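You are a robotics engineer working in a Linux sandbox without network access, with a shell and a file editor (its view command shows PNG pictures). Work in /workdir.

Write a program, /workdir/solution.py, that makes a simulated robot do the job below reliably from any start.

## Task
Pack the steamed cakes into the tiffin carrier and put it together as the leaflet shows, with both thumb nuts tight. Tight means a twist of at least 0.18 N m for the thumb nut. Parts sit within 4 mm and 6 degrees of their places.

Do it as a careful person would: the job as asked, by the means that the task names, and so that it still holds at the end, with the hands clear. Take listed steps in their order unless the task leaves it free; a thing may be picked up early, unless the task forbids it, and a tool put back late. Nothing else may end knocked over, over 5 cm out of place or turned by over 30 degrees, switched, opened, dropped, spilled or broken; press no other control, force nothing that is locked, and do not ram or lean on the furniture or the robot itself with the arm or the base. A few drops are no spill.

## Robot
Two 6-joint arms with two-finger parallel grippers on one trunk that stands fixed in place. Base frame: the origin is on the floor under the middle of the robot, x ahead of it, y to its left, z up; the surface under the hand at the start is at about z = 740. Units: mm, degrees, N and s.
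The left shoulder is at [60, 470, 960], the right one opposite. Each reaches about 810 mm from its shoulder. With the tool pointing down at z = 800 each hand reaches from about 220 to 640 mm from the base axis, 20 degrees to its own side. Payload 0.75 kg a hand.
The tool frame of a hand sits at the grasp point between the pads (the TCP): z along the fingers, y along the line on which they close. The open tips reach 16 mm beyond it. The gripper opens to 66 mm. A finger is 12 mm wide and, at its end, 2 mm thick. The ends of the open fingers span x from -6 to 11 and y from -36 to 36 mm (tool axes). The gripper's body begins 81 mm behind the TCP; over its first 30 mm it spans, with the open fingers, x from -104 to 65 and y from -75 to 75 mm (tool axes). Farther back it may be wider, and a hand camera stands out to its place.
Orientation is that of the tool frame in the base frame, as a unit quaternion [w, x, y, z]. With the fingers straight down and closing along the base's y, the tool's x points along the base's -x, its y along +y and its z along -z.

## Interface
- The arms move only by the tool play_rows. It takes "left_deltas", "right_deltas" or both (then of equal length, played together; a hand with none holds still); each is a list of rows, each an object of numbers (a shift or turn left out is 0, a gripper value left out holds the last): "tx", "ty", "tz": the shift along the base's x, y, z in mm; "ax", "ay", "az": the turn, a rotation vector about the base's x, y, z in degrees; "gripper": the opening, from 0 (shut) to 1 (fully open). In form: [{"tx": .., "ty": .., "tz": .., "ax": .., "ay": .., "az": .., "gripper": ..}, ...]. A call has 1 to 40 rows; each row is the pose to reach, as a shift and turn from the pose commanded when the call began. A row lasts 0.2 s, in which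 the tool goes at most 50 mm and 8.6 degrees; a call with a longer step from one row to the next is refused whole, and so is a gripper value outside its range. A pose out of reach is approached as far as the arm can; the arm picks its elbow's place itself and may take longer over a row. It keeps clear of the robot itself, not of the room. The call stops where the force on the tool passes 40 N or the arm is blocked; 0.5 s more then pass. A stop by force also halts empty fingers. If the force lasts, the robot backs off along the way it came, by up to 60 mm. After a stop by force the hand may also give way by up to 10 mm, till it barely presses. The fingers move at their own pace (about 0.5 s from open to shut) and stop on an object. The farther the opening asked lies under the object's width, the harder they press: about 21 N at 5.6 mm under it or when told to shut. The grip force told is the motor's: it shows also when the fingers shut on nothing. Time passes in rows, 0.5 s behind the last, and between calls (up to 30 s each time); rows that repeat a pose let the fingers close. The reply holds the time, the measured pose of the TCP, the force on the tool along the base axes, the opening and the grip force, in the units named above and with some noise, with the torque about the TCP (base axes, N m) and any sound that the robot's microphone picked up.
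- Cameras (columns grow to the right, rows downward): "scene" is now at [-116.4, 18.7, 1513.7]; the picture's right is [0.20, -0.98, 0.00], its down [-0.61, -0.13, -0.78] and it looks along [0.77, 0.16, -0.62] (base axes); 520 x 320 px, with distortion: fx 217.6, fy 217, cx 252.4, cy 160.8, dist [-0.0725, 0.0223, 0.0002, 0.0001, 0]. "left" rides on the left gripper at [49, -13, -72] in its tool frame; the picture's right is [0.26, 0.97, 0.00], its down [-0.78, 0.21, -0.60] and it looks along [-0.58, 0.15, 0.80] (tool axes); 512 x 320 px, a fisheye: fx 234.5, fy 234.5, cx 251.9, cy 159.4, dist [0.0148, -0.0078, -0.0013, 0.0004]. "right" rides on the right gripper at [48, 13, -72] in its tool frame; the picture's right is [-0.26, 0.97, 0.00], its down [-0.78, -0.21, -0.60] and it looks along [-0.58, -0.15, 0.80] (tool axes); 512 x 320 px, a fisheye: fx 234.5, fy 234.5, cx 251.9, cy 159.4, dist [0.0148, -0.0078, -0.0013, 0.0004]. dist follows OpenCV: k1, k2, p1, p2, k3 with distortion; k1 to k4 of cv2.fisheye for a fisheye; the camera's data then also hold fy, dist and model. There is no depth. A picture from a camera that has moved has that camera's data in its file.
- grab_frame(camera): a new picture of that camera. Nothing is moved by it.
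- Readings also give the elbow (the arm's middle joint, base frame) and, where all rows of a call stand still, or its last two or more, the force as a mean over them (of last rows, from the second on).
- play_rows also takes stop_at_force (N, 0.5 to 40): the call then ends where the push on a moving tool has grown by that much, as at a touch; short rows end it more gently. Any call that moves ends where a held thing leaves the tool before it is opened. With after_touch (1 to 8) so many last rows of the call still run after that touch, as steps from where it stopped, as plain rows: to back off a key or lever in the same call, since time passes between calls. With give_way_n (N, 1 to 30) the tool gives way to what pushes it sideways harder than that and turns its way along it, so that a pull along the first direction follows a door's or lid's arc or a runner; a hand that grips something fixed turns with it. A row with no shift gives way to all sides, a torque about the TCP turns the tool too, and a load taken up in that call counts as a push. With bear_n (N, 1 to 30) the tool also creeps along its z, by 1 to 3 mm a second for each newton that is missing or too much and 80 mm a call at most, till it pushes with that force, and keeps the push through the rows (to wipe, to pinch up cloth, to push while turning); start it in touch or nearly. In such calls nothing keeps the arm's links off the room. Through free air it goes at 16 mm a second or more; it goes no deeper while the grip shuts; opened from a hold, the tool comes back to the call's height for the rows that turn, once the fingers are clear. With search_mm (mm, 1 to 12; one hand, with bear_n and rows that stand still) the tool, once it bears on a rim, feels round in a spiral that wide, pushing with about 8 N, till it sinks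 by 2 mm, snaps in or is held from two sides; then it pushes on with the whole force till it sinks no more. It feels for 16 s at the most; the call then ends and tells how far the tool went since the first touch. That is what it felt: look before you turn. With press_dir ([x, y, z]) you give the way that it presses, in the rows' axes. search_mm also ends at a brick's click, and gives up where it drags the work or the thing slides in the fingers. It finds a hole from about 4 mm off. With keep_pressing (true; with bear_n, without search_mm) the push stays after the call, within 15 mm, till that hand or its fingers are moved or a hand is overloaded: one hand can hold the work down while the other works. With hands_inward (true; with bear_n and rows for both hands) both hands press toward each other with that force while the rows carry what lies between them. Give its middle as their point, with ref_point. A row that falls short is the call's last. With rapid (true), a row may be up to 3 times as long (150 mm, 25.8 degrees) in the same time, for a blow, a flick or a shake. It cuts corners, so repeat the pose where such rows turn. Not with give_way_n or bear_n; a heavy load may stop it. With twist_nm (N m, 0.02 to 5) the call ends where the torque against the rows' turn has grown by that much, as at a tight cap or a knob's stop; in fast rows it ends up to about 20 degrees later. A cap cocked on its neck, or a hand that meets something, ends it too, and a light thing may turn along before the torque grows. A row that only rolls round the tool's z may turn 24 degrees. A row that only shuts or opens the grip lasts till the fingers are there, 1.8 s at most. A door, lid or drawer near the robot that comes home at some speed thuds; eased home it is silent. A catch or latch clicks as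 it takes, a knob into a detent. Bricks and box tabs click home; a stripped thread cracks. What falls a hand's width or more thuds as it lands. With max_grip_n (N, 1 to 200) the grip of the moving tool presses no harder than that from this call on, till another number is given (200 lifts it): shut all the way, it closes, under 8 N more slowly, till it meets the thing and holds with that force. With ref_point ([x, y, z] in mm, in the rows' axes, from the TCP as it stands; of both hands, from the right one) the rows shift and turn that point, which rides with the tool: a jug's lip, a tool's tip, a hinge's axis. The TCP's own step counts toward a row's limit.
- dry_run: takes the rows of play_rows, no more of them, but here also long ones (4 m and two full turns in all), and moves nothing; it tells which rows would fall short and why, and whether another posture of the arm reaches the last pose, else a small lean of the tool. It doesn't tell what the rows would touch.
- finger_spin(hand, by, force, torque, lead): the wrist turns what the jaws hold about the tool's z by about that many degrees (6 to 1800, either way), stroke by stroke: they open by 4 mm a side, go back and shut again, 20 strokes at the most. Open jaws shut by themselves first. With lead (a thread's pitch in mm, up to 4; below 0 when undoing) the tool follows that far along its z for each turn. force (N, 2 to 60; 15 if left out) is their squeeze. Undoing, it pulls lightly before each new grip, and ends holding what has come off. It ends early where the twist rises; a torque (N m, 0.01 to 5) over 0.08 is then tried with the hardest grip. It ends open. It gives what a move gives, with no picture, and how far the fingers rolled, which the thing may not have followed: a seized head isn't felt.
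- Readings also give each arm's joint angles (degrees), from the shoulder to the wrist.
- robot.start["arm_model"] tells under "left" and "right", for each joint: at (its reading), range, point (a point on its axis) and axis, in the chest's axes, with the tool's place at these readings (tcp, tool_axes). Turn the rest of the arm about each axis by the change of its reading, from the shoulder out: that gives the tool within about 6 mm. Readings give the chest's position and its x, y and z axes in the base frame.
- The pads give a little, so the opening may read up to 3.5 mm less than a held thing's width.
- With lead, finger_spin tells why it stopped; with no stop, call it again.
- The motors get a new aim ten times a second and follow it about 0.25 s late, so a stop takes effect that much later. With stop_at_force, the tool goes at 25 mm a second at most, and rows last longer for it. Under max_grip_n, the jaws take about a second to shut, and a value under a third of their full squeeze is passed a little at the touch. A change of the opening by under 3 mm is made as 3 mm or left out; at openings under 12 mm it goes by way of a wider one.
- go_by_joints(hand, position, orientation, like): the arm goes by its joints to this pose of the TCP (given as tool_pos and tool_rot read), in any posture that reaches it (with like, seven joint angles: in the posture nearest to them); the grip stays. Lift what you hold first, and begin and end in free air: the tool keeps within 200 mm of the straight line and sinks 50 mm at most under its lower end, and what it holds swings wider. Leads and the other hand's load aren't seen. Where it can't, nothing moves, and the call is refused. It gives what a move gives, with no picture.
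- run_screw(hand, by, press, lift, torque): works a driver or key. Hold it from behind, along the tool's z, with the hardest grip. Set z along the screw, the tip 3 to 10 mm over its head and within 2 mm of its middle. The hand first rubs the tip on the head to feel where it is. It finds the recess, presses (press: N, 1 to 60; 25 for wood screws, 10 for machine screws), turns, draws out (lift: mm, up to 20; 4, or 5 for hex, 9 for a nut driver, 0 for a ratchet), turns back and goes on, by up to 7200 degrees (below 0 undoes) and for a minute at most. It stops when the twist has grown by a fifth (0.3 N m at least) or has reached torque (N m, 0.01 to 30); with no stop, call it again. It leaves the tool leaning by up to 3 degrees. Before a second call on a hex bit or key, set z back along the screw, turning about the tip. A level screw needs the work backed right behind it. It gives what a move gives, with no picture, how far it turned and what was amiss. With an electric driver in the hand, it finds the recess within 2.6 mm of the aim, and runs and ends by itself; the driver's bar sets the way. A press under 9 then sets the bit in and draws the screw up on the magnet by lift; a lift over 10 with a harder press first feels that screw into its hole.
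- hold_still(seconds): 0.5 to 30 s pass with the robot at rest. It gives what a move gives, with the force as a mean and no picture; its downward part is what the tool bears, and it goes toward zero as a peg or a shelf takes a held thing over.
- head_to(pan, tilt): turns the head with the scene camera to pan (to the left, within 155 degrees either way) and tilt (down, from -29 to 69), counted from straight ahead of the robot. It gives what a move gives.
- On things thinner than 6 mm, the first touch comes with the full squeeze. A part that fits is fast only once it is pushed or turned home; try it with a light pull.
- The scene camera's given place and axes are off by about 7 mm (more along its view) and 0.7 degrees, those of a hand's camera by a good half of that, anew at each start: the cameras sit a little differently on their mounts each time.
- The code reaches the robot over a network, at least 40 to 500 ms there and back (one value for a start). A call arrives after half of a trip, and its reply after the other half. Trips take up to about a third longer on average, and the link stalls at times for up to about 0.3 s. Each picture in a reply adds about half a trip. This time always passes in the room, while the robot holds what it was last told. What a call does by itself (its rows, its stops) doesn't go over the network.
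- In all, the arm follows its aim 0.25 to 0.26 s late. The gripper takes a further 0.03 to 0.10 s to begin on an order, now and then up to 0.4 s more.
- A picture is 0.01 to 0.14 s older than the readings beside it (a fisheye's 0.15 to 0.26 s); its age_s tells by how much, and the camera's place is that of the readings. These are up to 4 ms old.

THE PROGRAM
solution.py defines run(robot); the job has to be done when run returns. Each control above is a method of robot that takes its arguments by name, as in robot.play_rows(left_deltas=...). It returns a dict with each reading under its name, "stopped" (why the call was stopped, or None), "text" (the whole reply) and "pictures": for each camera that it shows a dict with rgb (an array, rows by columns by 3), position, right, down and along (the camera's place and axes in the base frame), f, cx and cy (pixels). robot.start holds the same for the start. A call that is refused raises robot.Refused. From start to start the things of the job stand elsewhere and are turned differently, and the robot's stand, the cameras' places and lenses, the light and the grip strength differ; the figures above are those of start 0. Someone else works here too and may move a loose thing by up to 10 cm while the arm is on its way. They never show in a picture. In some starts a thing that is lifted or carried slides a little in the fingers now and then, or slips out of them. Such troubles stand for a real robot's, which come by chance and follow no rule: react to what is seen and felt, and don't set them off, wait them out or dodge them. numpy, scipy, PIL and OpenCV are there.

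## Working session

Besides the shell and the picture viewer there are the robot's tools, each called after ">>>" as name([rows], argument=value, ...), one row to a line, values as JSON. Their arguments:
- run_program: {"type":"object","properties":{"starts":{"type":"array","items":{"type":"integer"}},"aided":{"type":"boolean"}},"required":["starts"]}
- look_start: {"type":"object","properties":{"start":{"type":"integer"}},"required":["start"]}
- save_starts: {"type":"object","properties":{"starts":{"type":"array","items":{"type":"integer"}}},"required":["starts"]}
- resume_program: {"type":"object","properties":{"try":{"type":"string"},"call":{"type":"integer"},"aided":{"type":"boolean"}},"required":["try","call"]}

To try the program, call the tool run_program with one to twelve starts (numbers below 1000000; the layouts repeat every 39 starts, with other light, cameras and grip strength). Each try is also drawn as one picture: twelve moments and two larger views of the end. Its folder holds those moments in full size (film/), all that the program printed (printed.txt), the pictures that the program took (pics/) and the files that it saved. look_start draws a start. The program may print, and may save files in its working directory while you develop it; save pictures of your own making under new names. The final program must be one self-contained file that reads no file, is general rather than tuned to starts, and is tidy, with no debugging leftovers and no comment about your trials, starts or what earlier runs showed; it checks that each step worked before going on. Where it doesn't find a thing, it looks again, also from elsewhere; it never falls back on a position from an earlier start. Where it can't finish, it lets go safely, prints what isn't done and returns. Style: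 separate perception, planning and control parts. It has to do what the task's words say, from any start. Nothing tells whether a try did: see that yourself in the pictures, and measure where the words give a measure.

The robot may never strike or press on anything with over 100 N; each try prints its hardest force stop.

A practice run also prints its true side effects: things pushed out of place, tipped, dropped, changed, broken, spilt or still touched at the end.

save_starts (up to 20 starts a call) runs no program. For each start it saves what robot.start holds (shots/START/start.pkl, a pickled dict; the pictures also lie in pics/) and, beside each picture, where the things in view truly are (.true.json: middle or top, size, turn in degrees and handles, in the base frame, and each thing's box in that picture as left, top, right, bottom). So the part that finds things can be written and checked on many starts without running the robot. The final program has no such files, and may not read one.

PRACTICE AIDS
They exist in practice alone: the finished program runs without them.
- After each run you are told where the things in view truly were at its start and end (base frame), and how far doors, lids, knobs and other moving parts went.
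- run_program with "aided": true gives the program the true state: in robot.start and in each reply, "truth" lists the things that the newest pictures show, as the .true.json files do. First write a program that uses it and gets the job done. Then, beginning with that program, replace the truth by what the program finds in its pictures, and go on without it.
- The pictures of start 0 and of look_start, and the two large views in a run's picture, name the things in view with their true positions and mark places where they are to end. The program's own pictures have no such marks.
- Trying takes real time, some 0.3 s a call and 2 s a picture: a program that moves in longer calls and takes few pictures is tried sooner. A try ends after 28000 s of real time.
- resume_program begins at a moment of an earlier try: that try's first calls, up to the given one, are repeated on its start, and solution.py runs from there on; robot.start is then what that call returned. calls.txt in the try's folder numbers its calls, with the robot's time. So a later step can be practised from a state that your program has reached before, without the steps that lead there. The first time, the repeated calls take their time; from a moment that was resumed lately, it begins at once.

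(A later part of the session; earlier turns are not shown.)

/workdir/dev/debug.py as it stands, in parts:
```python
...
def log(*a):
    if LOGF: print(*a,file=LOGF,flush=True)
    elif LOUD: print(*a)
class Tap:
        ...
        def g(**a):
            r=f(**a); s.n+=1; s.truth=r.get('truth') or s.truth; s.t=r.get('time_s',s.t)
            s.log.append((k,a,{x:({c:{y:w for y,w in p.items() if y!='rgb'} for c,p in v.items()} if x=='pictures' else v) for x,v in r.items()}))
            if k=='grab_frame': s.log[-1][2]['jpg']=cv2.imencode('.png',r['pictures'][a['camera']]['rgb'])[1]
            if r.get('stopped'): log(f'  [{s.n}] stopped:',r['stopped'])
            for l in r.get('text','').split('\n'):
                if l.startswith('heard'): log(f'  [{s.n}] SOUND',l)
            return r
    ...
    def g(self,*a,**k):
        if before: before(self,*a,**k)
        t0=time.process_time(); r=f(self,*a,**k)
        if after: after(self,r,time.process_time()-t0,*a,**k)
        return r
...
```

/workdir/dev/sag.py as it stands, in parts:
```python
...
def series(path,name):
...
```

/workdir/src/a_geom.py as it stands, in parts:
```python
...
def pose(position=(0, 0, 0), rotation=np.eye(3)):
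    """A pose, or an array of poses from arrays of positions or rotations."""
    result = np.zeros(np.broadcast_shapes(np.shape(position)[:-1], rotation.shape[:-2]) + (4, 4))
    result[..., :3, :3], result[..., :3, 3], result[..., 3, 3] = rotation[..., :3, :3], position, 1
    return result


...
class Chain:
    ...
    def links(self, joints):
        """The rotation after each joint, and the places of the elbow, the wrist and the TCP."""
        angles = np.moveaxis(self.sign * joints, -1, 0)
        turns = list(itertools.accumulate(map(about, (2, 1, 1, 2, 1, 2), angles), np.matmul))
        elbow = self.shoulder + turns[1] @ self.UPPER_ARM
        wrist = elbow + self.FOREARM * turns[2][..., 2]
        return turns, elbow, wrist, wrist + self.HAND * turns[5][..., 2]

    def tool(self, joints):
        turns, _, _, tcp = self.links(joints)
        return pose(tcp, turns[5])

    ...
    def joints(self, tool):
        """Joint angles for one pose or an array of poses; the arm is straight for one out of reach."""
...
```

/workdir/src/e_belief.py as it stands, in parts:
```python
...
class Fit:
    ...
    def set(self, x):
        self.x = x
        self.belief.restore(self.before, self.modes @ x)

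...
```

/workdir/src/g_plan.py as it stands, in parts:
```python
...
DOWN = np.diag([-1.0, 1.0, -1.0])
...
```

```bash
cd /workdir && cat src/i_skills.py
```

```text
class Hands:
    """The skills: looking for things, taking them, setting them down, and turning the nuts."""

    def __init__(self, rig, scene, planner):
        self.rig, self.scene, self.planner, self.belief = rig, scene, planner, rig.belief

    def go(self, arm, target, gap=None):
        """Takes a clear way to a pose, after the other arm has made room."""
        other = self.rig.other(arm)
        if abs(other.pose[1, 3] - target[1, 3]) < 330 or abs(other.pose[1, 3]) < 330 and other.pose[2, 3] < 970:
            self.rest(other)
        self.travel(arm, target, gap)

    def travel(self, arm, target, gap=None):
        way = clear_way(self.scene, arm, target, max(gap or 0, arm.gap))
        if way is None:
            raise Trouble(f"there is no clear way for the {arm.name} arm")
        arm.follow(way, gap)

    def rest(self, arm):
        if arm.miss(self.planner.rest_pose(arm)) > 40:
            self.travel(arm, self.planner.rest_pose(arm))

    def view(self, point, *focus, height=985, arms=None, whim=0.0):
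        """Looks at a point from above; tells whether the things in focus showed."""
        arm, at = self.planner.viewpoint(point, height, arms, whim)
        if arm is None:
            return False
        self.go(arm, at)
        return self.scene.look(arm, *focus)

    def survey(self):
        """Looks the board over with both hands."""
        for arm, places in zip(self.rig.arms, ((-70, -310), (130, 340))):
            for x in places:
                self.view(apply(self.scene.board.pose, (x, 0, 0)), height=1000, arms=[arm])

    def search(self, wanted):
        """Looks from more and more places, first where the wanted things last were, until one of them is found."""
        grid = itertools.product((-450, -300, -150, 0, 150, 300, 450), (-110, 100), [0])
        points = apply(self.scene.board.pose, list(grid))
        last = wanted[0].place
        if last.any():
            points = [last, *sorted(points, key=lambda point: norm(point - last))]
        for whim in (1, 5):
            for point in points:
                if any(thing.found for thing in wanted):
                    return
                self.view(point, whim=whim, arms=[arm for arm in self.rig.arms if arm.held is None])
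        raise Trouble(f"a {wanted[0].kind} is nowhere to be seen")

    def take(self, arm, thing, grasp):
        """Grips a thing with the tool at that pose in its frame; tells False if it was not as planned for."""
        grip, planned = GRIPS[thing.family], steady_pose(thing) @ grasp
        self.go(arm, planned @ BACK_OFF, grip.opening)
        self.belief.loosen(thing, thing.spread(1.5, yaw=1) if thing.parent is None else thing.spread(0.3))
        if not self.scene.inspect(arm, thing):
            self.scene.forget(thing)
            raise Trouble(f"the {thing.kind} is not where it was")
        target = steady_pose(thing) @ grasp
        change = step_between(planned, target)
        if norm(change[:3]) > 14 or norm(change[3:]) > 9:
            return False
        arm.follow(np.concatenate([glide(arm.pose, target @ pose((0, 0, -30)), 0.5),
                                   glide(target @ pose((0, 0, -30)), target, 0.4)]))
        for _ in range(2):
            if arm.miss(target) > 1.6:
                arm.move(target)
        arm.grip(0, grip.force)
        if not grip.least < arm.gap < grip.most:
            arm.grip(grip.opening)
            arm.move(arm.pose @ BACK_OFF, 0.5)
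            raise Trouble(f"the fingers missed the {thing.kind}")
        if thing.small:
            thing.local = pose(thing.local[:3, 3], thing.local @ inverse(thing.pose) @ target @ inverse(self.unspun(grasp)))
        self.belief.attach(thing, arm.hand)
        self.belief.loosen(thing, thing.spread(1.2, 1.2, 2, 2))
        arm.held = thing
        return True

    @staticmethod
    def unspun(grasp):
        """The same grasp of a round thing, in a frame whose y runs along the closing of the fingers."""
        return pose(rotation=about(2, 90 - bearing(grasp[:3, 1]))) @ grasp

    def pick(self, transfer, thing):
        arm = transfer.arm
        if self.take(arm, thing, transfer.grasp):
            arm.move(raised(arm.pose, LIFT), 0.5)
            self.check_hold(arm)

    def check_hold(self, arm, *others):
        """Makes sure by feel and by eye that the thing is still in the fingers, and finds how it sits there."""
        thing = arm.held
        if arm.gap < GRIPS[thing.family].least:
            raise Trouble(f"the {thing.kind} slipped out")
        self.belief.loosen(thing, thing.spread(0.2, 0.2, 0.3, 0.3))
        self.scene.look(arm, *others, thing)
        for other in others:
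            if not self.scene.shows(other):
                raise Trouble(f"the {other.kind} is not where it was")

    def aim(self, arm, goal, height):
        """The tool pose that puts the held thing that high over a goal."""
        return raised(goal, height) @ inverse(arm.held.local)

    def release(self, arm, parent=None):
        thing = arm.held
        arm.grip(GRIPS[thing.family].release)
        self.belief.attach(thing, parent)
        arm.held = None

    def withdraw(self, arm, height):
        arm.move(raised(arm.pose, height), 0.5)

    def set_down(self, transfer, thing):
        """Parks the held thing on the board."""
        arm, goal = transfer.arm, transfer.goal
        self.go(arm, self.aim(arm, goal, LIFT))
        self.check_hold(arm)
        if not np.isfinite(strain(arm, self.aim(arm, goal, 0))) or arm.miss(self.aim(arm, goal, LIFT)) > 25:
            return
        arm.move(self.aim(arm, goal, 5), 0.4)
        arm.move(self.aim(arm, goal, 0.5), 0.15)
        self.release(arm)
        lying = tilt_of(goal) > 45
        at = thing.pose if lying else flat_pose(*thing.place[:2], BOARD_Z, yaw_of(thing.pose))
        self.belief.put(thing, at, thing.spread(4, 2, 10) if lying else thing.spread(3, yaw=2))
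        self.withdraw(arm, 45)
        if not self.scene.inspect(arm, thing):
            self.scene.forget(thing)

    def fit(self, transfer, thing):
        """Brings the held thing to its seat and lets go."""
        arm, seat = transfer.arm, transfer.seat
        local = inverse(seat.parent.pose) @ transfer.goal
        entry, hover = entry_height(thing, seat), hover_height(thing, seat)

        def aim(height):
            return self.aim(arm, seat.parent.pose @ local, height)

        def look_at(height):
            self.check_hold(arm, self.scene.frame)
            return arm.miss(aim(height)) < 20 and np.isfinite(strain(arm, aim(height)))

        self.go(arm, aim(hover))
        if not look_at(hover):
            return
        if thing.family == "cake":
            arm.settle(aim(entry + 6), 1.2, 2)
            if not look_at(entry + 6):
                return
            arm.move(aim(12), 0.4)
            look_at(12)
            if arm.miss(aim(12)) > 1.2:
                arm.settle(aim(10), 1, 2)
            arm.move(aim(1), 0.15)
        else:
            arm.follow(np.concatenate([glide(arm.pose, aim(hover - 5), 0.5), glide(aim(hover - 5), aim(entry + 7), 0.4)]))
            self.thread(arm, aim, entry, look_at)
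            if thing.family != "nut":
                arm.move(aim(5), 0.3)
                look_at(5)
                arm.move(aim(0), 0.15)
        self.release(arm, seat.parent)
        if thing.family != "nut":
            self.belief.put(thing, local, thing.spread(1.2, 1, 1.5, 0.7), seat.parent)
            self.withdraw(arm, 40)

    def thread(self, arm, aim, entry, look_at):
        """Gets the holes of the held thing over the tips of the rods."""
        depth = 5 if arm.held.family == "nut" else 9
        for attempt in range(6):
            if not look_at(entry + 7):
                raise Trouble(f"the {arm.held.kind} shifted in the fingers")
            wobble = np.r_[self.planner.rng.normal(0, 0.5 * (attempt > 1), 2), 0]
            arm.settle(shifted(aim(entry + 4), wobble), 0.55)
            target = shifted(aim(entry - depth), wobble)
            arm.move(target, 0.12)
            short = arm.pose[2, 3] - target[2, 3]
            look_at(entry - depth)
            self.note(arm, aim(entry - depth), short)
            miss = step_between(aim(entry - depth), arm.pose)
            if miss[2] < 0.55 * depth and norm(miss[3:5]) < 2.2:
                return
            self.withdraw(arm, entry + 8 - (arm.pose[2, 3] - aim(0)[2, 3]))
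        raise Trouble(f"the {arm.held.kind} does not go on the rods")

    def note(self, *details):
        pass

    def haul(self, pan, site):
        """Slides the frame to a site by the pan that sits on it."""
        arm, frame = self.rig.left, self.scene.frame
        grasp = self.planner.haul_grasp(pan, site)
        if grasp is None:
            raise Trouble("the frame is out of reach")
        local = pan.local
        if not self.take(arm, pan, grasp):
            return
        for _ in range(6):
            step = step_between(frame.pose, site)
            length = max(norm(step[:3]) / 80, norm(step[3:]) / 20)
            if length < 0.1:
                break
            way = glide(frame.pose, moved(frame.pose, step / max(length, 1)), 0.3)
            self.belief.attach(frame, arm.hand)
            try:
                arm.follow(raised(way, 2.5) @ local @ inverse(pan.local))
            finally:
                self.belief.put(frame, flat_pose(*frame.place[:2], BOARD_Z, yaw_of(frame.pose)), frame.spread(3, yaw=3))
            self.check_hold(arm, frame)
        arm.move(self.aim(arm, frame.pose @ local, 0), 0.15)
        self.release(arm, frame)
        self.belief.put(pan, local, pan.spread(1.2, 1, 1.5, 0.7), frame)
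        self.withdraw(arm, 40)
        self.scene.look(arm, frame, pan)

    def centre_on(self, arm, nut):
        """Looks at the nut on its rod and brings the open fingers to the start of a stroke; gives its angle."""
        self.belief.loosen(nut, nut.spread(0.3, 1.5))
        if not self.scene.look(arm, self.scene.frame, nut):
            raise Trouble("the nut does not show on its rod")
        start, angle = self.planner.stroke(nut)
        back = arm.joints_for(start)[5] - arm.linkage.joints[5]
        arm.roll(back * arm.chain.sign[5])
        if arm.miss(start) > 1.2:
            arm.settle(start, 0.8, 2)
        return angle

    def screw(self, nut, seat):
        """Runs a nut down its rod, stroke by stroke, and tightens it."""
        arm, release = self.rig.left, GRIPS["nut"].release
        for _ in range(60):
            angle = self.centre_on(arm, nut)
            arm.grip(0, 12)
            stopped = arm.roll(angle, twist_nm=0.15)
            self.note_stroke(arm, nut, seat, angle, stopped)
            if stopped and nut.local[2, 3] - seat.local[2, 3] < 1.5:
                break
            arm.grip(release)
        else:
            raise Trouble("the nut does not run down")
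        self.tighten(arm, nut, seat)
        arm.grip(release)
        self.withdraw(arm, 50)

    def tighten(self, arm, nut, seat):
        for _ in range(3):
            arm.grip(GRIPS["nut"].release)
            angle = self.centre_on(arm, nut)
            arm.grip(0)
            stopped = arm.roll(min(angle, 100), 2.5, twist_nm=0.26)
            self.note_stroke(arm, nut, seat, angle, stopped)

    def note_stroke(self, *details):
        pass

    def recover(self):
        """After a trouble: notes what has left the fingers, and backs the hands away a little."""
        for arm in self.rig.arms:
            thing = arm.held
            if thing is not None:
                arm.grip(0, GRIPS[thing.family].force)
                if arm.gap < GRIPS[thing.family].least:
                    arm.held = None
                    self.scene.forget(thing)
                    arm.grip(GRIPS[thing.family].release)


# ======================================================================================
# The job
# ======================================================================================

class Job:
    """The steps of the leaflet, each checked before the next."""

    def __init__(self, robot):
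        self.rig = Rig(robot)
        self.scene = Scene(self.rig)
        self.planner = Planner(self.scene)
        self.hands = Hands(self.rig, self.scene, self.planner)
        self.fitted = []

    def steps(self):
        """What is to be done, in words and as a function."""
        frame, scene = self.scene.frame, self.scene
        yield "find the things", self.find_things
        for level, (pan, cake) in enumerate(zip(PANS, CAKES)):
            seat = Seat(frame, pose((BASE_TOP + level * PAN_HEIGHT) * UP))
            yield f"put the {pan} on the frame", functools.partial(self.install, pan, seat)
            tray = next(thing for thing in scene.stock if thing.kind == pan)
            if level == 0:
                yield "bring the frame within reach", functools.partial(self.bring_near, tray)
            for side in SIDES:
                seat = Seat(tray, pose((side * SEAT, 0, PLATE)))
                yield f"put a {cake} in the {pan}", functools.partial(self.install, cake, seat)
        top = BASE_TOP + len(PANS) * PAN_HEIGHT
        for level, kind in enumerate(("cover", "handle")):
            yield f"put the {kind} on", functools.partial(self.install, kind, Seat(frame, pose((top + level * PLATE) * UP)))
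        for side in SIDES:
            seat = Seat(frame, pose((side * SPAN, 0, top + 2 * PLATE)))
            yield "screw a thumb nut on tight", functools.partial(self.install, "nut", seat)

    def find_things(self):
        start = self.rig.robot.start
        picture = start["pictures"]["scene"]
        for pan in (10, 30, -10, 0):
            if self.scene.find_board(picture):
                break
            self.rig.call("head_to", pan=pan, tilt=45)
            picture = self.rig.picture("scene")
        else:
            raise Trouble("the work board is nowhere to be seen")
        for arm in self.rig.arms:
            self.scene.find_mount(arm, start["pictures"][arm.name])
        for arm in self.rig.arms:
            self.scene.look(arm, picture=start["pictures"][arm.name])
        self.hands.survey()
        for thing in self.scene.missing:
            self.hands.search([thing])

    def persist(self, attempt, tries):
        """Repeats an attempt until it tells that the step is done."""
        last = Trouble("too many tries")
        for _ in range(tries):
            try:
                if attempt():
                    return
            except (Trouble, self.rig.robot.Refused) as trouble:
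                print(f"Trying again: {trouble}")
                last = trouble
                self.hands.recover()
        raise Trouble(last)

    def next_thing(self, kind):
        """The thing of that kind that is in hand, or else nearest to the fitting arm."""
        loose = [thing for thing in self.scene.stock if thing.kind == kind and thing not in self.fitted]
        self.hands.search(loose)
        return min((thing for thing in loose if thing.found),
                   key=lambda thing: (thing.parent is None, norm(thing.place - self.rig.left.chain.shoulder)))

    def advance(self, thing, seat=None, keep_out=np.zeros((0, 2))):
        """Picks the thing up, or puts it down if it is in hand."""
        transfer = self.planner.transfer(thing, seat, keep_out)
        if transfer is None:
            raise Trouble(f"no hand can move the {thing.kind}")
        if transfer.arm.held is None:
            self.hands.pick(transfer, thing)
        elif transfer.seat is None:
            self.hands.set_down(transfer, thing)
        else:
            self.hands.fit(transfer, thing)

    def install(self, kind, seat):
        def attempt():
            thing = self.next_thing(kind)
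            if thing.parent is not seat.parent:
                self.advance(thing, seat)
                return False
            if kind == "nut":
                self.hands.screw(thing, seat)
            if not self.sits_right(thing, seat):
                self.rig.belief.attach(thing, None)
                raise Trouble(f"the {kind} does not sit right")
            self.fitted.append(thing)
            return True

        self.persist(attempt, 24)

    def sits_right(self, thing, seat):
        shown = self.scene.look(self.rig.left, self.scene.frame, thing)
        shown = shown or self.hands.view(thing.place, self.scene.frame, thing, arms=[self.rig.left])
        return shown and norm(thing.local[:3, 3] - seat.local[:3, 3]) < 3.5 and tilt_of(thing.local) < 5

    def bring_near(self, pan):
        """Slides the frame to where the wrist can turn upright over both rods, clearing the way first."""
        fixed = []

        def attempt():
            held = [arm.held for arm in self.rig.arms if arm.held]
            if not held:
                self.site, self.blockers, self.ground = self.planner.site(fixed)
            if norm(step_between(self.scene.frame.pose, self.site)) < 1:
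                return True
            for thing in held or self.blockers:
                if not held and self.planner.transfer(thing, keep_out=self.ground) is None:
                    fixed.append(thing)
                else:
                    self.advance(thing, keep_out=self.ground)
                return False
            self.hands.haul(pan, self.site)
            return False

        self.persist(attempt, 24)

    def finish(self):
        for arm in self.rig.arms:
            self.hands.rest(arm)


def run(robot):
    job = Job(robot)
    steps = list(job.steps())
    for index, (words, step) in enumerate(steps):
        try:
            step()
        except (Trouble, robot.Refused) as trouble:
            print(f"Stopped: {trouble}. Not done: " + "; ".join(words for words, _ in steps[index:]) + ".")
            break
    job.finish()
```

```bash
cd /workdir && cat dev/debug.py dev/full.py dev/fake.py dev/om.py dev/sag.py dev/sag2.py
```

```text
# ---------------- dev only ----------------
import pickle, time
np.set_printoptions(linewidth=220,suppress=True,precision=1)
KIND=lambda n:n.replace('tiffin ','').replace('steamed ','').replace('carrying ','').replace('thumb ','').replace('black work ','')
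DRAW=True; LOUD=False; LOGF=None
def log(*a):
    if LOGF: print(*a,file=LOGF,flush=True)
    elif LOUD: print(*a)
class Tap:
    """records calls"""
    def __init__(s,robot): s._r=robot; s.start=robot.start; s.Refused=robot.Refused; s.log=[]; s.n=0; s.truth=robot.start.get('truth'); s.t=0
    def __getattr__(s,k):
        if k.startswith('__'): raise AttributeError(k)
        f=getattr(s._r,k)
        def g(**a):
            r=f(**a); s.n+=1; s.truth=r.get('truth') or s.truth; s.t=r.get('time_s',s.t)
            s.log.append((k,a,{x:({c:{y:w for y,w in p.items() if y!='rgb'} for c,p in v.items()} if x=='pictures' else v) for x,v in r.items()}))
            if k=='grab_frame': s.log[-1][2]['jpg']=cv2.imencode('.png',r['pictures'][a['camera']]['rgb'])[1]
            if r.get('stopped'): log(f'  [{s.n}] stopped:',r['stopped'])
            for l in r.get('text','').split('\n'):
                if l.startswith('heard'): log(f'  [{s.n}] SOUND',l)
            return r
        return g
    def save(s): pickle.dump(dict(start=s.start,log=s.log),open('log.pkl','wb'))
def overlay(view,things,scale=2):
    im=cv2.resize(np.clip(view.raw,0,255).astype(np.uint8)[...,::-1],None,fx=scale,fy=scale,interpolation=cv2.INTER_CUBIC)
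    e=visible_edges(view,things,[t for t in things if t.kind!='table']); off,cl=match_edges(view,e,2)
    for p,o,c in zip(e['pixels'],off,cl):
        cv2.circle(im,tuple(np.rint(((p+.5)*scale-.5)*4).astype(int)),int(scale*1.6),(0,255,0) if c>.25 and abs(o)<1.3 else (0,0,255),-1,cv2.LINE_AA,2)
    return im
def show(p): return f'{p[:3,3]} yaw {yaw_of(p):.1f} tilt {tilt_of(p):.1f}'
def middle(t): return apply(t.pose,[0,0,(SKINS[t.kind][:,2].max())/2]) if t.kind in SKINS else t.place
def versus(t,truth):
    c=[x for x in truth or [] if KIND(x['name'])==t.kind]
    if not c: return ''
    x=min(c,key=lambda x:norm(middle(t)-x['centre']))
    return f"true{np.round(middle(t)-x['centre']).astype(int)} tilt {tilt_of(t.pose):.0f}/{x.get('tilt',0)}"+('' if t.small else f" dyaw {wrap(yaw_of(t.pose)-x['yaw'],180):.0f}")
_hv=Scene.hand_view
def hand_view(self,*a): self.last=_hv(self,*a); return self.last
Scene.hand_view=hand_view
_look=Scene.correct
def look(self,view,focus):
    t0=time.process_time(); had=self.things; r=_look(self,view,focus); R=self.rig.robot; n=R.n
    if DRAW: cv2.imwrite(f'o{n:04d}.jpg',overlay(self.last,self.things),[1,85])
    bad=[(t.kind,int(c),round(float(s),2)) for t,(c,s) in self.seen.items() if 12<c<1e9 and s<.45 and t not in focus]
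    log(f'  [{n}] t={R.t:.0f} look {time.process_time()-t0:.1f}s',*[f'{t.kind} {self.seen[t][0]:.0f} {self.seen[t][1]:.2f} {versus(t,R.truth)};' for t in focus if t in self.seen],'BAD '+str(bad) if bad else '')
    for t in self.things:
        if t not in had or self.seen.get(t,(0,))[0]>1e9: log('     FOUND',t.kind,show(t.pose),versus(t,R.truth))
    return r
Scene.correct=look
NOTE=False
def note(self,thing,at,count,share,shown,own,misfit,gain,good):
    if NOTE: log(f'       trial {thing.kind} {thing.place} tilt {tilt_of(at):.0f}>{tilt_of(thing.pose):.0f} n {count} share {share:.2f} shown {shown.mean():.2f} own {own.sum()} mis {np.median(misfit[own]) if own.any() else -1:.1f} gain {gain[shown].mean() if shown.any() else 0:.1f}',good)
Finder.note=note
HIST=[]
SHORT=lambda t:''.join(w[0] for w in t.kind.split()) if ' ' in t.kind else t.kind[:3]
def wrapm(cls,name,after=None,before=None):
    f=getattr(cls,name)
    def g(self,*a,**k):
        if before: before(self,*a,**k)
        t0=time.process_time(); r=f(self,*a,**k)
        if after: after(self,r,time.process_time()-t0,*a,**k)
        return r
    setattr(cls,name,g)
def _tr(self,r,dt,thing,seat=None,keep_out=None):
    if r is None: log('  PLAN none',thing.kind); return
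    at=steady_pose(thing)@r.grasp; to=r.goal@(r.grasp if r.arm.held or not thing.small else Hands.unspun(r.grasp))
    log(f'  PLAN {thing.kind} {show(thing.pose)} {r.arm.name} {"held" if r.arm.held else "pick"} -> {"seat" if r.seat else "park"} {show(r.goal)} cost {r.cost:.1f} lean {180-tilt_of(at):.0f}>{180-tilt_of(to):.0f} ({dt:.1f}s)')
    if r.arm.held and (not r.seat or r.cost>8): HIST.append(f'{SHORT(thing)}{"" if r.seat else "/"+r.arm.name[0]}:{r.cost:.0f}')
wrapm(Planner,'transfer',_tr)
def _si(self,r,dt,fixed):
    d=step_between(self.scene.frame.pose,r[0]); reach=norm(apply(r[0],[(s*SPAN,0,0) for s in SIDES])[:,:2]-self.fitter.chain.shoulder[:2],axis=1)
    log(f'  SITE {show(r[0])} move {d[[0,1,5]]} reach {reach} blockers {[t.kind for t in r[1]]} ({dt:.1f}s)')
    if not r[1]: HIST.append(f'haul({d[0]:.0f},{d[1]:.0f},{d[5]:.0f})' if d.any() and norm(d)>1 else f'reach{reach.max():.0f}')
wrapm(Planner,'site',_si)
def _n(self,arm,target,short): log(f'   THREAD {arm.held.kind} short {short:.1f} miss {step_between(target,arm.pose)} rel {show(inverse(self.scene.frame.pose)@arm.held.pose)} F {self.rig.reply.get(arm.name+"_ft_force")}')
Hands.note=_n
def _ns(self,arm,nut,seat,angle,stopped): log(f'   STROKE {angle} nut {nut.local[:3,3]-seat.local[:3,3]} q6 {arm.linkage.joints[5]} T {self.rig.reply.get("left_torque")} F {self.rig.reply.get("left_ft_force")} gap {arm.gap} frame {show(self.scene.frame.pose)} {stopped}')
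Hands.note_stroke=_ns
wrapm(Arm,'settle',lambda self,r,dt,target,*a,**k: log('   settled',step_between(target,self.pose)))

def _sr(self,r,dt,thing,seat): log(f'   SITS {thing.kind} {r} off {thing.local[:3,3]-seat.local[:3,3]} tilt {tilt_of(thing.local):.1f}',versus(thing,self.rig.robot.truth))
wrapm(Job,'sits_right',_sr)
def _tk(self,r,dt,arm,thing,grasp): log(f'   TAKE {thing.kind} {r} gap {arm.gap}')
wrapm(Hands,'take',_tk)
def _ch(self,r,dt,arm,*o):
    t=arm.held; log(f'     in hand {t.local[:3,3]} axis {t.local[:3,2]*57.3} gap {arm.gap}')
wrapm(Hands,'check_hold',_ch)
_run=run
def run(robot):
    global LOGF
    import traceback,builtins
    LOGF=open('log.txt','w'); R=Tap(robot); t0=time.time()
    def both(*a): log('PRINT',*a); builtins.print(*a)
    globals()['print']=lambda *a,**k: builtins.print(*a,**k) if k else both(*a)
    st=Job.steps
    def steps(self):
        for w,f in st(self): yield w,(lambda w=w,f=f:(log(f'== {w} [{R.n}] t={R.t:.0f}'),f()))
    Job.steps=steps
    try: _run(R)
    except Exception: print(traceback.format_exc()[-900:])
    finally: R.save(); print(f'robot {R.t:.0f}s real {time.time()-t0:.0f}s cpu {time.process_time():.0f}s calls {R.n}',*HIST)
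# offline test of the planner with a kinematic robot and perfect perception
from lib import *
import lib, traceback
lib.DRAW=False
class Fake:
    class Refused(Exception): pass
    def __init__(s,n):
        s.start=Still(n).start; s.t=0; s.n=0; s.truth=None
        s.chain={k:Chain(np.add(s.start['chest position'],s.start['arm_model'][k]['point'][1])) for k in('left','right')}
        s.at={k:s.chain[k].tool(np.delete(s.start[k+'_joint angles'],2)) for k in s.chain}; s.gap={k:66 for k in s.chain}
    def reply(s):
        r=dict(stopped=None,time_s=s.t)
        for k in s.chain:
            q=s.chain[k].joints(s.at[k]); x=Rotation.from_matrix(s.at[k][:3,:3]).as_quat()
            r.update({k+'_joint angles':np.insert(q,2,0),k+'_tool_pos':s.at[k][:3,3],k+'_tool_rot':[x[3],*x[:3]],k+'_finger_gap':s.gap[k]})
        return r
    def play_rows(s,left_deltas=None,right_deltas=None,**o):
        k='left' if left_deltas else 'right'; rows=left_deltas or right_deltas; a=prev=s.at[k]; s.n+=1
        assert 0<len(rows)<=40
        for r in rows:
            p=moved(a,np.array([r.get(x,0) for x in('tx','ty','tz','ax','ay','az')])); d=step_between(prev,p)
            roll=norm(d[:3])<1e-6 and abs(abs(unit(d[3:])@p[:3,2])-1)<1e-4
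            if norm(d[:3])>50 or norm(d[3:])>(24 if roll else 8.6): raise s.Refused(f'step {d}')
            q=s.chain[k].joints(p)
            if s.chain[k].slack(q).min()<-4: log('    SLACK',k,q)
            prev=p
            if 'gripper' in r: s.gap[k]=r['gripper']*66 or s.width
        s.at[k]=prev; s.t+=.2*len(rows)+.8
        return s.reply()
def setup(n):
    R=Fake(n); job=Job(R); sc=job.scene; used=[]
    for t in sc.stock:
        if t.kind=='table': continue
        x=next(x for x in layout(n) if KIND(x['name'])==t.kind and x['centre'] not in used); used.append(x['centre'])
        c=np.array(x['centre'],float)
        if t.kind=='board': at=flat_pose(c[0],c[1],749,x['yaw'])
        else:
            rot=about(2,x['yaw'])
            if x['tilt']>5 and t.small:
                l=apply(inverse(sc.board.pose),c); k=np.argmax(np.abs(l[:2])-BOARD_HALF); out=sc.board.pose[:3,k]*np.sign(l[k])
                rot=turn(np.cross(UP,out)*x['tilt'])
            at=pose(c,rot)@pose((0,0,-SKINS[t.kind][:,2].max()/2))
            if x['tilt']<=5: at[2,3]=sc.ground(at[:3,3])
        job.rig.belief.put(t,at,np.zeros(6)); sc.accept(t)
    job.find_things=lambda: job.hands.survey()
    def look(arm,*f,**k): R.t+=.8; sc.seen={t:(100,1) for t in f}; return True
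    sc.look=look; sc.inspect=look
    tk=job.hands.take
    def take(arm,thing,grasp): g=GRIPS[thing.family]; R.width=(g.least+g.most)/2; return tk(arm,thing,grasp)
    job.hands.take=take
    def screw(nut,seat):
        nut.local=seat.local; st,ang=job.planner.stroke(nut); log('   stroke',ang,strain(job.rig.left,st)); job.hands.withdraw(job.rig.left,50)
    job.hands.screw=screw
    return R,job
if __name__=='__main__':
    args=[a for a in sys.argv[1:] if a!='-v']; lib.LOUD='-v' in sys.argv
    for n in map(int,args) if args else range(39):
        t0=time.time(); R,job=setup(n); HIST.clear()
        try:
            for words,step in job.steps(): log(words); step()
            job.finish(); res='ok'
        except Trouble as e: res=f'FAIL {words}: {e}'
        print(n,res,f'robot {R.t:.0f}s cpu {time.time()-t0:.0f}s',' '.join(HIST),flush=True)
import sys,cv2,numpy as np,glob
# om.py run_start cols scale numbers... : overlays (o) or raw pictures (p prefix); crop with CROP=x0,y0,x1,y1
import os
r,_,st=sys.argv[1].partition(':')
d=glob.glob(f'/workdir/runs/{int(r):03d}_start{st or "*"}')[0]; cols=int(sys.argv[2]); s=float(sys.argv[3]); ims=[]
crop=[int(v) for v in os.environ.get('CROP','0,0,512,320').split(',')]
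for n in sys.argv[4:]:
    f=glob.glob(f'{d}/pics/{int(n[1:]):03d}_*.png')[0] if n[0]=='p' else f'{d}/o{int(n):04d}.jpg'
    im=cv2.imread(f); k=im.shape[0]//320; im=im[k*crop[1]:k*crop[3],k*crop[0]:k*crop[2]]
    im=cv2.resize(im,(int((crop[2]-crop[0])*s),int((crop[3]-crop[1])*s)),interpolation=cv2.INTER_AREA if k>s else cv2.INTER_CUBIC)
    cv2.putText(im,n,(5,18),0,0.6,(0,0,255),2); ims.append(im)
while len(ims)%cols: ims.append(np.zeros_like(ims[0]))
cv2.imwrite('/workdir/v/a.png',np.vstack([np.hstack(ims[i:i+cols]) for i in range(0,len(ims),cols)]))
from lib import *
def series(path,name):
    d=pickle.load(open(path+'/log.pkl','rb')); st=d['start']
    ch=Chain(np.add(st['chest position'],st['arm_model'][name]['point'][1]))
    q=np.delete(st[name+'_joint angles'],2); cmd=ch.tool(q); out=[]
    for k,a,r in d['log']:
        rows=a.get(name+'_deltas')
        if k!='play_rows' or not rows: continue
        ps=np.array([moved(cmd,np.array([x.get(c,0) for c in('tx','ty','tz','ax','ay','az')])) for x in rows])
        qs=ch.joints(np.concatenate([[cmd],ps])); cmd=ps[-1]
        qa=np.delete(r[name+'_joint angles'],2)
        out.append(dict(qs=qs,q0=q,q=qa,stop=r['stopped'],gap=r[name+'_finger_gap'],opts={x:v for x,v in a.items() if 'deltas' not in x},F=r[name+'_ft_force']))
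        q=qa
    return ch,out
if __name__=='__main__':
    np.set_printoptions(precision=2)
    ch,out=series(glob.glob(f'../runs/{sys.argv[1]}')[0],sys.argv[2])
    for o in out[:int(sys.argv[3])]:
        print(o['q'].round(0),'moved',o['q']-o['q0'],'cmd-act',o['qs'][-1]-o['q'],o['gap'],o['stop'] or '')
from sag import *
from scipy.optimize import least_squares
np.set_printoptions(precision=3)
data=[]
for path in sorted(sum([glob.glob('../runs/'+a+'*') for a in sys.argv[1:]],[])):
    if not os.path.exists(path+'/log.pkl'): continue
    for name in('left','right'):
        ch,out=series(path,name)
        n=next((i for i,o in enumerate(out) if o['stop'] or set(o['opts'])-{'max_grip_n'}),len(out)); out=out[:min(n,130)]
        if len(out)<5: continue
        P=ch.tool(np.vstack([o['qs'][1:] for o in out])); ends=np.cumsum([len(o['qs'])-1 for o in out])-1
        load=np.concatenate([[1.*(2<o['gap']<9)]*(len(o['qs'])-1) for o in out])
        data.append(dict(tag=path[8:]+name[0],ch=ch,P=P,P0=ch.tool(out[0]['qs'][0]),ends=ends,load=load,q=np.array([o['q'] for o in out]),q0=out[0]['q0']))
def feats(ch,q):
    z=lambda q:np.stack([p[...,2] for p in ch.links(q)[1:]],-1)
    return np.stack([(z(q)-z(q+.1*e))/.1*57.3/500 for e in np.eye(6)],1)  # n,6,3
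for d in data: d['F']=feats(d['ch'],d['ch'].joints(d['P']))
def predict(d,g,off):
    P=pose(d['P'][:,:3,3]+off[:3],d['P'][:,:3,:3]@d['P0'][:3,:3].T@turn(off[3:])@d['P0'][:3,:3]); c=d['ch'].joints(P); F=d['F']
    tau=F@[.15,.35,.5]
    sag=np.array([0,g[0],g[1],g[2],g[2],0])*tau+np.array([0,g[3],g[4],g[5],g[5],0])*F[...,2]*d['load'][:,None]
    f=np.abs(g[6:12])+np.array([0,g[12],g[13],0,0,0])*np.abs(tau)
    a=d['q0'].copy(); res=np.zeros_like(c); lo,hi=c+sag-f,c+sag+f
    for i in range(len(c)): a=np.minimum(np.maximum(a,lo[i]),hi[i]); res[i]=a
    return res[d['ends']]
def resid(x): return np.concatenate([((predict(d,x[:14],x[14+6*i:20+6*i])-d['q'])*[1,1,1,.7,.7,.7]).ravel() for i,d in enumerate(data)])
x0=np.r_[.5,.5,.5,.3,.3,.3,.25,.3,.2,.1,.15,.2,.3,.1,np.zeros(6*len(data))]
import scipy.sparse as sp
S=np.hstack([np.ones((sum(d['q'].size for d in data),14)),sp.block_diag([np.ones((d['q'].size,6)) for d in data]).toarray()])
r=least_squares(resid,x0,loss='soft_l1',f_scale=.25,jac_sparsity=S,diff_step=None,max_nfev=30); x=r.x
print('sag',x[:3],'load',x[3:6],'fric',x[6:12],x[12:14])
for i,d in enumerate(data):
    p=predict(d,x[:14],x[14+6*i:20+6*i]); e=p-d['q']; dp=d['ch'].tool(p)[:,:3,3]-d['ch'].tool(d['q'])[:,:3,3]
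    print(d['tag'],len(e),'off',x[14+6*i:20+6*i].round(1),'rms',e.std(0).round(2),'mm',np.sqrt((dp**2).mean(0)).round(1),'start turn',turn_of(DOWN@d['P0'][:3,:3].T).round(1))
```

```bash
cd /workdir/dev && cat lib.py && export OMP_NUM_THREADS=1 && time python3 sag2.py 011 012
```

```text
import sys,pickle,json,glob,os
for f in sorted(glob.glob('/workdir/src/*.py'))+['/workdir/dev/debug.py']: exec(compile(open(f).read(),f,'exec'),globals())
def layout(s):
    return sum([json.load(open(f'/workdir/shots/{s}/pics/000_{c}.true.json'))['things'] for c in('scene','left','right')],[])
class Still:
    Refused=Exception
    def __init__(s,n): s.start=pickle.load(open(f'/workdir/shots/{n}/start.pkl','rb')); s.start['truth']=layout(n)
def sheet(ims,cols,name='/workdir/v/a.png'):
    ims=list(ims)
    while len(ims)%cols: ims.append(ims[0]*0)
    cv2.imwrite(name,np.vstack([np.hstack(ims[i:i+cols]) for i in range(0,len(ims),cols)]))
sag [1.371 0.93  1.268] load [0.134 0.177 0.495] fric [ 0.258  0.028 -0.569  0.149  0.147  0.229] [ 0.757 -0.385]
011_start0l 54 off [-0.1  0.2  9.1 -1.2 -0.7  0. ] rms [0.1  0.06 0.17 0.16 0.2  0.19] mm [0.7 0.9 1. ] start turn [-1.1 -0.7  0.2]
011_start21l 54 off [-0.3 -0.2  6.2 -0.4 -1.   0.1] rms [0.09 0.1  0.2  0.16 0.17 0.2 ] mm [0.9 0.6 1.3] start turn [-0.5 -1.   0.3]
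011_start7l 110 off [-0.5  0.   7.7 -1.1 -0.6 -0. ] rms [0.2  0.13 0.15 0.17 0.17 0.21] mm [0.9 1.7 1.1] start turn [-1.  -0.6  0.2]
011_start7r 14 off [-0.3 -0.1  9.5  1.1 -0.9 -0. ] rms [0.08 0.11 0.16 0.15 0.24 0.13] mm [0.5 0.8 1. ] start turn [ 0.9 -0.8 -0.4]
012_start0l 88 off [-0.1 -0.3  9.  -1.2 -0.7  0.1] rms [0.11 0.16 0.26 0.13 0.21 0.15] mm [0.9 1.  1.8] start turn [-1.1 -0.7  0.2]
012_start46l 88 off [ 0.8 -1.   8.4 -1.  -0.8  0. ] rms [0.11 0.17 0.22 0.14 0.23 0.16] mm [1.  0.8 1.5] start turn [-0.9 -0.8  0.3]
real	0m1.929s
user	0m1.835s
sys	0m0.064s
```

```bash
cd /workdir/dev && export OMP_NUM_THREADS=1 && cat > sag3.py <<'EOF'
from sag import *
from scipy.optimize import least_squares
np.set_printoptions(precision=3)
data=[]
for path in sorted(sum([glob.glob('../runs/'+a+'*') for a in sys.argv[1:]],[])):
    if not os.path.exists(path+'/log.pkl'): continue
    for name in('left','right'):
        ch,out=series(path,name)
        n=next((i for i,o in enumerate(out) if o['stop'] or set(o['opts'])-{'max_grip_n'}),len(out)); out=out[:min(n,230)]
        if len(out)<5: continue
        P=ch.tool(np.vstack([o['qs'][1:] for o in out])); ends=np.cumsum([len(o['qs'])-1 for o in out])-1
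        load=np.concatenate([[1.*(2<o['gap']<9)]*(len(o['qs'])-1) for o in out])
        data.append(dict(tag=path[8:]+name[0],ch=ch,P=P,P0=ch.tool(out[0]['qs'][0]),ends=ends,load=load,q=np.array([o['q'] for o in out]),q0=out[0]['q0']))
def feats(ch,q):
    z=lambda q:np.stack([p[...,2] for p in ch.links(q)[1:]],-1)
    return np.stack([(z(q)-z(q+.1*e))/.1*57.3/500 for e in np.eye(6)],1)  # n,6,3
for d in data: d['F']=feats(d['ch'],d['ch'].joints(d['P']))
N=14
def predict(d,g,off):
    P=pose(d['P'][:,:3,3]+off[:3],d['P'][:,:3,:3]@d['P0'][:3,:3].T@DOWN); c=d['ch'].joints(P); F=d['F']
    tau=F@[g[3],g[4],1-g[3]-g[4]]+g[5]*F[...,2]*d['load'][:,None]
    sag=np.array([0,g[0],g[1],g[2],g[2],0])*tau
    f=np.abs(g[6:12])+np.abs([0,g[12],g[13],0,0,0])*np.abs(tau)
    a=d['q0'].copy(); res=np.zeros_like(c); lo,hi=c+sag-f,c+sag+f
    for i in range(len(c)): a=np.minimum(np.maximum(a,lo[i]),hi[i]); res[i]=a
    return res[d['ends']]
def resid(x): return np.concatenate([((predict(d,x[:N],x[N+3*i:N+3+3*i])-d['q'])*[1,1,1,.7,.7,.7]).ravel() for i,d in enumerate(data)])
x0=np.r_[1.3,1,1.2,.15,.35,.1,.25,.3,.2,.1,.15,.2,.3,.1,np.tile([0,0,8],len(data))]
import scipy.sparse as sp
S=np.hstack([np.ones((sum(d['q'].size for d in data),N)),sp.block_diag([np.ones((d['q'].size,3)) for d in data]).toarray()])
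r=least_squares(resid,x0,loss='soft_l1',f_scale=.25,jac_sparsity=S,diff_step=None,max_nfev=40); x=r.x
print('sag',x[:3],'mass',x[3:5],'load',x[5],'fric',x[6:12],x[12:14])
for i,d in enumerate(data):
    p=predict(d,x[:N],x[N+3*i:N+3+3*i]); e=p-d['q']; dp=d['ch'].tool(p)[:,:3,3]-d['ch'].tool(d['q'])[:,:3,3]
    print(d['tag'],len(e),'off',x[N+3*i:N+3+3*i].round(1),'mean',e.mean(0).round(2),'rms',e.std(0).round(2),'mm',np.sqrt((dp**2).mean(0)).round(1))
EOF
python3 sag3.py 011 012; grep -n -i "stop" ../runs/011_start7/log.txt | head; sed -n 1,80p ../runs/011_start7/log.txt
```

```text
sag [1.516 1.392 8.368] mass [0.269 0.671] load 0.10983230384905192 fric [ 0.256 -0.     0.118  0.129  0.146  0.228] [0.882 0.582]
011_start0l 54 off [ 0.1 -0.1  8.8] mean [ 0.01 -0.01 -0.02  0.08  0.01  0.08] rms [0.1  0.08 0.17 0.16 0.21 0.19] mm [0.8 0.8 1.2]
011_start21l 54 off [0.4 0.4 6. ] mean [-0.08  0.03  0.05 -0.07 -0.03  0.17] rms [0.09 0.1  0.18 0.17 0.17 0.21] mm [0.8 1.1 1.2]
011_start7l 110 off [-0.1  0.2  7.7] mean [-0.07  0.    0.01 -0.04  0.01  0.16] rms [0.2  0.11 0.16 0.18 0.17 0.21] mm [0.9 1.9 0.9]
011_start7r 14 off [-0.1  0.   9.4] mean [ 0.04  0.03  0.01  0.01 -0.03  0.41] rms [0.08 0.14 0.22 0.14 0.34 0.16] mm [0.6 0.6 0.9]
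012_start0l 88 off [ 0.3 -0.3  9.3] mean [-0.03 -0.02 -0.    0.02  0.01  0.06] rms [0.11 0.16 0.27 0.13 0.21 0.15] mm [0.9 1.  1.8]
012_start46l 88 off [ 1.3 -1.   8.7] mean [-0.06 -0.02 -0.02  0.1  -0.01  0.14] rms [0.11 0.16 0.23 0.14 0.23 0.16] mm [1.  0.8 1.5]
169:PRINT Stopped: the frame is not where it was. Not done: put the yellow pan on the frame; put a brown cake in the yellow pan; put a brown cake in the yellow pan; put the pink pan on the frame; put a pink cake in the pink pan; put a pink cake in the pink pan; put the cover on; put the handle on; screw a thumb nut on tight; screw a thumb nut on tight.
== find the things [0] t=0
  [0] t=0 look 4.3s 
     FOUND frame [504.7 191.5 749. ] yaw -89.9 tilt 0.0 true[5 7 0] tilt 0/0 dyaw 0
     FOUND cover [372.3 -26.4 749. ] yaw -89.9 tilt 0.0 true[5 7 0] tilt 0/0 dyaw 0
     FOUND pink pan [342.9 445.9 749. ] yaw -107.0 tilt 0.0 true[5 8 0] tilt 0/0 dyaw -0
     FOUND handle [391.9 191.2 749. ] yaw -90.0 tilt 0.0 true[5 6 0] tilt 0/0 dyaw 0
     FOUND pink cake [ 383.1 -162.   749. ] yaw 0.0 tilt 0.0 true[5 7 0] tilt 0/0
     FOUND nut [293.  284.9 749. ] yaw 0.0 tilt 0.0 true[5 7 0] tilt 0/0
  [0] t=0 look 1.3s 
     FOUND green cake [ 464.7 -189.5  749. ] yaw -0.0 tilt 0.0 true[5 6 0] tilt 0/0
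     FOUND brown cake [ 561.9 -163.6  749. ] yaw -0.0 tilt 0.0 true[5 5 0] tilt 0/0
     FOUND nut [332.7 130.1 749. ] yaw 0.0 tilt 0.0 true[5 5 0] tilt 0/0
  [2] t=11 look 1.7s 
     FOUND green pan [530.4 409.  749. ] yaw -90.1 tilt 0.0 true[5 6 0] tilt 0/0 dyaw -0
     FOUND green cake [380.4 590.4 749. ] yaw 0.0 tilt 0.0 true[4 7 0] tilt 0/0
     FOUND brown cake [508.2 612.2 751.9] yaw 91.2 tilt 19.7 true[ 3 -1  6] tilt 20/20
     FOUND pink cake [580.6 565.7 749. ] yaw 0.0 tilt 0.0 true[6 8 0] tilt 0/0
  [4] t=16 look 0.2s 
  [6] t=19 look 0.8s 
     FOUND yellow pan [532.  -28.5 749. ] yaw -89.8 tilt 0.0 true[7 4 0] tilt 0/0 dyaw 0
  [8] t=23 look 0.1s 
== put the green pan on the frame [8] t=23
  PLAN green pan [530.1 408.2 749. ] yaw -89.7 tilt 0.0 left pick -> seat [505.5 189.  765. ] yaw 90.3 tilt 0.0 cost 3.0 lean 30>30 (0.1s)
  [11] t=32 look 0.2s green pan 653 0.91 true[6 4 0] tilt 0/0 dyaw 0; 
   TAKE green pan True gap 4.8
  [16] t=39 look 0.2s green pan 610 0.91 true[5 4 0] tilt 1/1 dyaw -0; 
     in hand [-18.4  60.1  37.4] axis [ 28.   -0.2 -50. ] gap 4.8
  PLAN green pan [529.3 413.  772.3] yaw -86.3 tilt 0.9 left held -> seat [505.9 189.1 765. ] yaw -89.8 tilt 0.0 cost 0.8 lean 30>29 (0.0s)
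  [18] t=44 look 0.3s frame 95 0.87 true[6 4 0] tilt 0/0 dyaw 0; green pan 611 0.90 true[7 4 1] tilt 0/0 dyaw -0; 
     in hand [-18.5  59.9  37.5] axis [ 28.    0.1 -50. ] gap 4.6
  [20] t=47 look 0.3s frame 102 0.83 true[6 4 0] tilt 0/0 dyaw 0; green pan 608 0.91 true[6 4 1] tilt 0/0 dyaw 0; BAD [('nut', 25, 0.0)]
     in hand [-18.5  59.9  37.6] axis [ 28.    0.1 -50. ] gap 4.6
   settled [-1.5  0.4 -0.5  0.3  0.   0.2]
  [26] t=57 look 0.4s frame 103 0.85 true[6 4 0] tilt 0/0 dyaw 0; green pan 609 0.89 true[6 4 1] tilt 0/0 dyaw -0; BAD [('nut', 39, 0.21)]
     in hand [-18.4  59.9  37.7] axis [ 27.9   0.1 -50. ] gap 4.6
   THREAD green pan short 1.9 miss [ 0.7  0.3  1.7 -0.1 -0.4 -0.2] rel [ -0.1   0.9 134.1] yaw -0.2 tilt 0.4 F [-1.0, 0.3, -1.0]
  [28] t=61 look 0.2s frame 114 0.83 true[6 4 0] tilt 0/0 dyaw 0; green pan 612 0.91 true[6 4 1] tilt 0/0 dyaw 0; 
     in hand [-18.2  60.   37.7] axis [ 27.8  -0.  -50.1] gap 4.6
  [32] t=67 look 0.3s frame 123 0.84 true[6 4 0] tilt 0/0 dyaw 0; green pan 579 0.94 true[6 4 0] tilt 0/0 dyaw 1; BAD [('nut', 26, 0.23)]
   SITS green pan True off [-0.7  0.4  0.3] tilt 0.3 true[6 4 0] tilt 0/0 dyaw 1
== bring the frame within reach [32] t=67
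  SITE [506.  264.2 749. ] yaw -89.8 tilt 0.0 move [ 0. 75.  0.] reach [464.2 527.8] blockers [] (0.0s)
  [34] t=69 look 0.2s green pan 648 0.94 true[6 4 1] tilt 0/0 dyaw 1; 
   TAKE green pan True gap 5.0
  [39] t=77 look 0.3s frame 120 0.77 true[5 4 0] tilt 0/0 dyaw -1; green pan 597 0.92 true[6 4 1] tilt 0/0 dyaw -0; 
     in hand [-19.2  59.6  36. ] axis [ 28.2   0.3 -49.9] gap 4.8
  [41] t=79 look 0.2s frame 111 0.83 true[6 4 0] tilt 0/0 dyaw 0; green pan 597 0.92 true[6 4 1] tilt 0/0 dyaw -0; 
     in hand [-19.2  59.5  36.2] axis [ 28.1   0.5 -49.9] gap 4.8
  [45] t=84 look 0.3s frame 146 0.79 true[6 4 0] tilt 0/0 dyaw 0; green pan 545 0.87 true[6 4 1] tilt 0/0 dyaw 0; 
  SITE [505.6 265.4 749. ] yaw -89.0 tilt 0.0 move [0. 0. 0.] reach [462.5 527.8] blockers [] (0.0s)
== put a green cake in the green pan [45] t=84
  PLAN green cake [380.9 587.5 749. ] yaw -0.0 tilt 0.0 left pick -> seat [505.3 293.7 769.7] yaw -58.8 tilt 0.2 cost 6.7 lean 22>22 (0.6s)
  [47] t=92 look 0.2s green cake 106 0.81 true[5 4 0] tilt 0/0; 
   TAKE green cake True gap 36.1
  [51] t=100 look 0.3s green cake 76 0.68 true[ 5  5 -8] tilt 1/1; 
     in hand [-9.1  1.4 36.7] axis [ 21.9   0.8 -52.9] gap 36.0
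  PLAN green cake [378.8 587.1 767.9] yaw -0.1 tilt 1.1 left held -> seat [505.6 293.3 769.7] yaw -58.8 tilt 0.2 cost 3.3 lean 23>22 (0.1s)
  [53] t=106 look 0.3s frame 533 0.90 true[6 4 0] tilt 0/0 dyaw -0; green cake 80 0.51 true[ 7  5 -6] tilt 1/1; 
     in hand [-9.2  1.6 36.6] axis [ 22.3   0.4 -52.8] gap 36.0
   settled [ 0.8  0.8  0.3 -0.   0.1  0.3]
  [56] t=110 look 0.3s frame 546 0.91 true[6 4 0] tilt 0/0 dyaw -0; green cake 80 0.55 true[ 7  3 -3] tilt 4/1; BAD [('pink cake', 16, 0.44)]
     in hand [-9.1  1.9 32.4] axis [ 24.2  -2.7 -51.9] gap 36.0
  [58] t=113 look 0.2s frame 599 0.85 true[6 4 0] tilt 0/0 dyaw -0; green cake 81 0.67 true[ 7  4 -3] tilt 1/4; 
     in hand [-9.2  1.8 32.5] axis [ 24.3  -2.2 -51.8] gap 36.0
   settled [-1.1 -0.1 -0.3  0.1  0.4 -0.1]
  [64] t=122 look 0.2s frame 667 0.94 true[6 4 0] tilt 0/0 dyaw -0; green cake 164 0.78 true[6 3 2] tilt 1/0; 
   SITS green cake True off [-0.2 -1.2  0.8] tilt 1.2 true[6 3 2] tilt 1/0
== put a green cake in the green pan [64] t=122
  PLAN green cake [ 467.2 -191.3  749. ] yaw -0.0 tilt 0.0 right pick -> park [441.5  58.7 749. ] yaw -150.0 tilt 0.0 cost 8.8 lean 33>33 (0.1s)
  [67] t=131 look 0.2s green cake 102 0.86 true[6 3 0] tilt 0/0; 
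   TAKE green cake True gap 35.2
  [71] t=138 look 0.2s green cake 75 0.49 true[6 3 1] tilt 1/1; 
     in hand [-8.4 -0.5 27.4] axis [ 31.1   0.1 -48.1] gap 35.5
  PLAN green cake [ 461.2 -194.3  772.5] yaw -59.8 tilt 1.3 right held -> park [440.4  57.7 749. ] yaw -150.0 tilt 0.0 cost 8.8 lean 34>33 (0.0s)
  [74] t=151 look 0.5s green cake 76 0.47 true[6 3 1] tilt 4/4; BAD [('nut', 15, 0.2)]
     in hand [-8.3 -0.4 27.4] axis [ 31.2   0.2 -48.1] gap 35.5
  [79] t=158 look 0.2s green cake 117 0.79 true[6 3 0] tilt 0/0; 
  PLAN green cake [440.5  58.1 749. ] yaw -150.2 tilt 0.0 left pick -> seat [505.4 237.  770. ] yaw 121.1 tilt 0.2 cost 6.6 lean 22>22 (0.6s)
  [84] t=176 look 0.2s green cake 115 0.81 true[6 3 0] tilt 0/0; 
   TAKE green cake True gap 36.4
```

```bash
cd /workdir/dev && CROP=130,90,400,320 python3 om.py 11:7 3 2.2 47 51 53 p51 p53 p58 && ls ../runs/011_start7/pics | head -50
```

```text
Traceback (most recent call last):
  File "/workdir/dev/om.py", line 8, in <module>
    f=glob.glob(f'{d}/pics/{int(n[1:]):03d}_*.png')[0] if n[0]=='p' else f'{d}/o{int(n):04d}.jpg'
      ~~~~~~~~~~~~~~~~~~~~~~~~~~~~~~~~~~~~~~~~~~~~~^^^
IndexError: list index out of range
```

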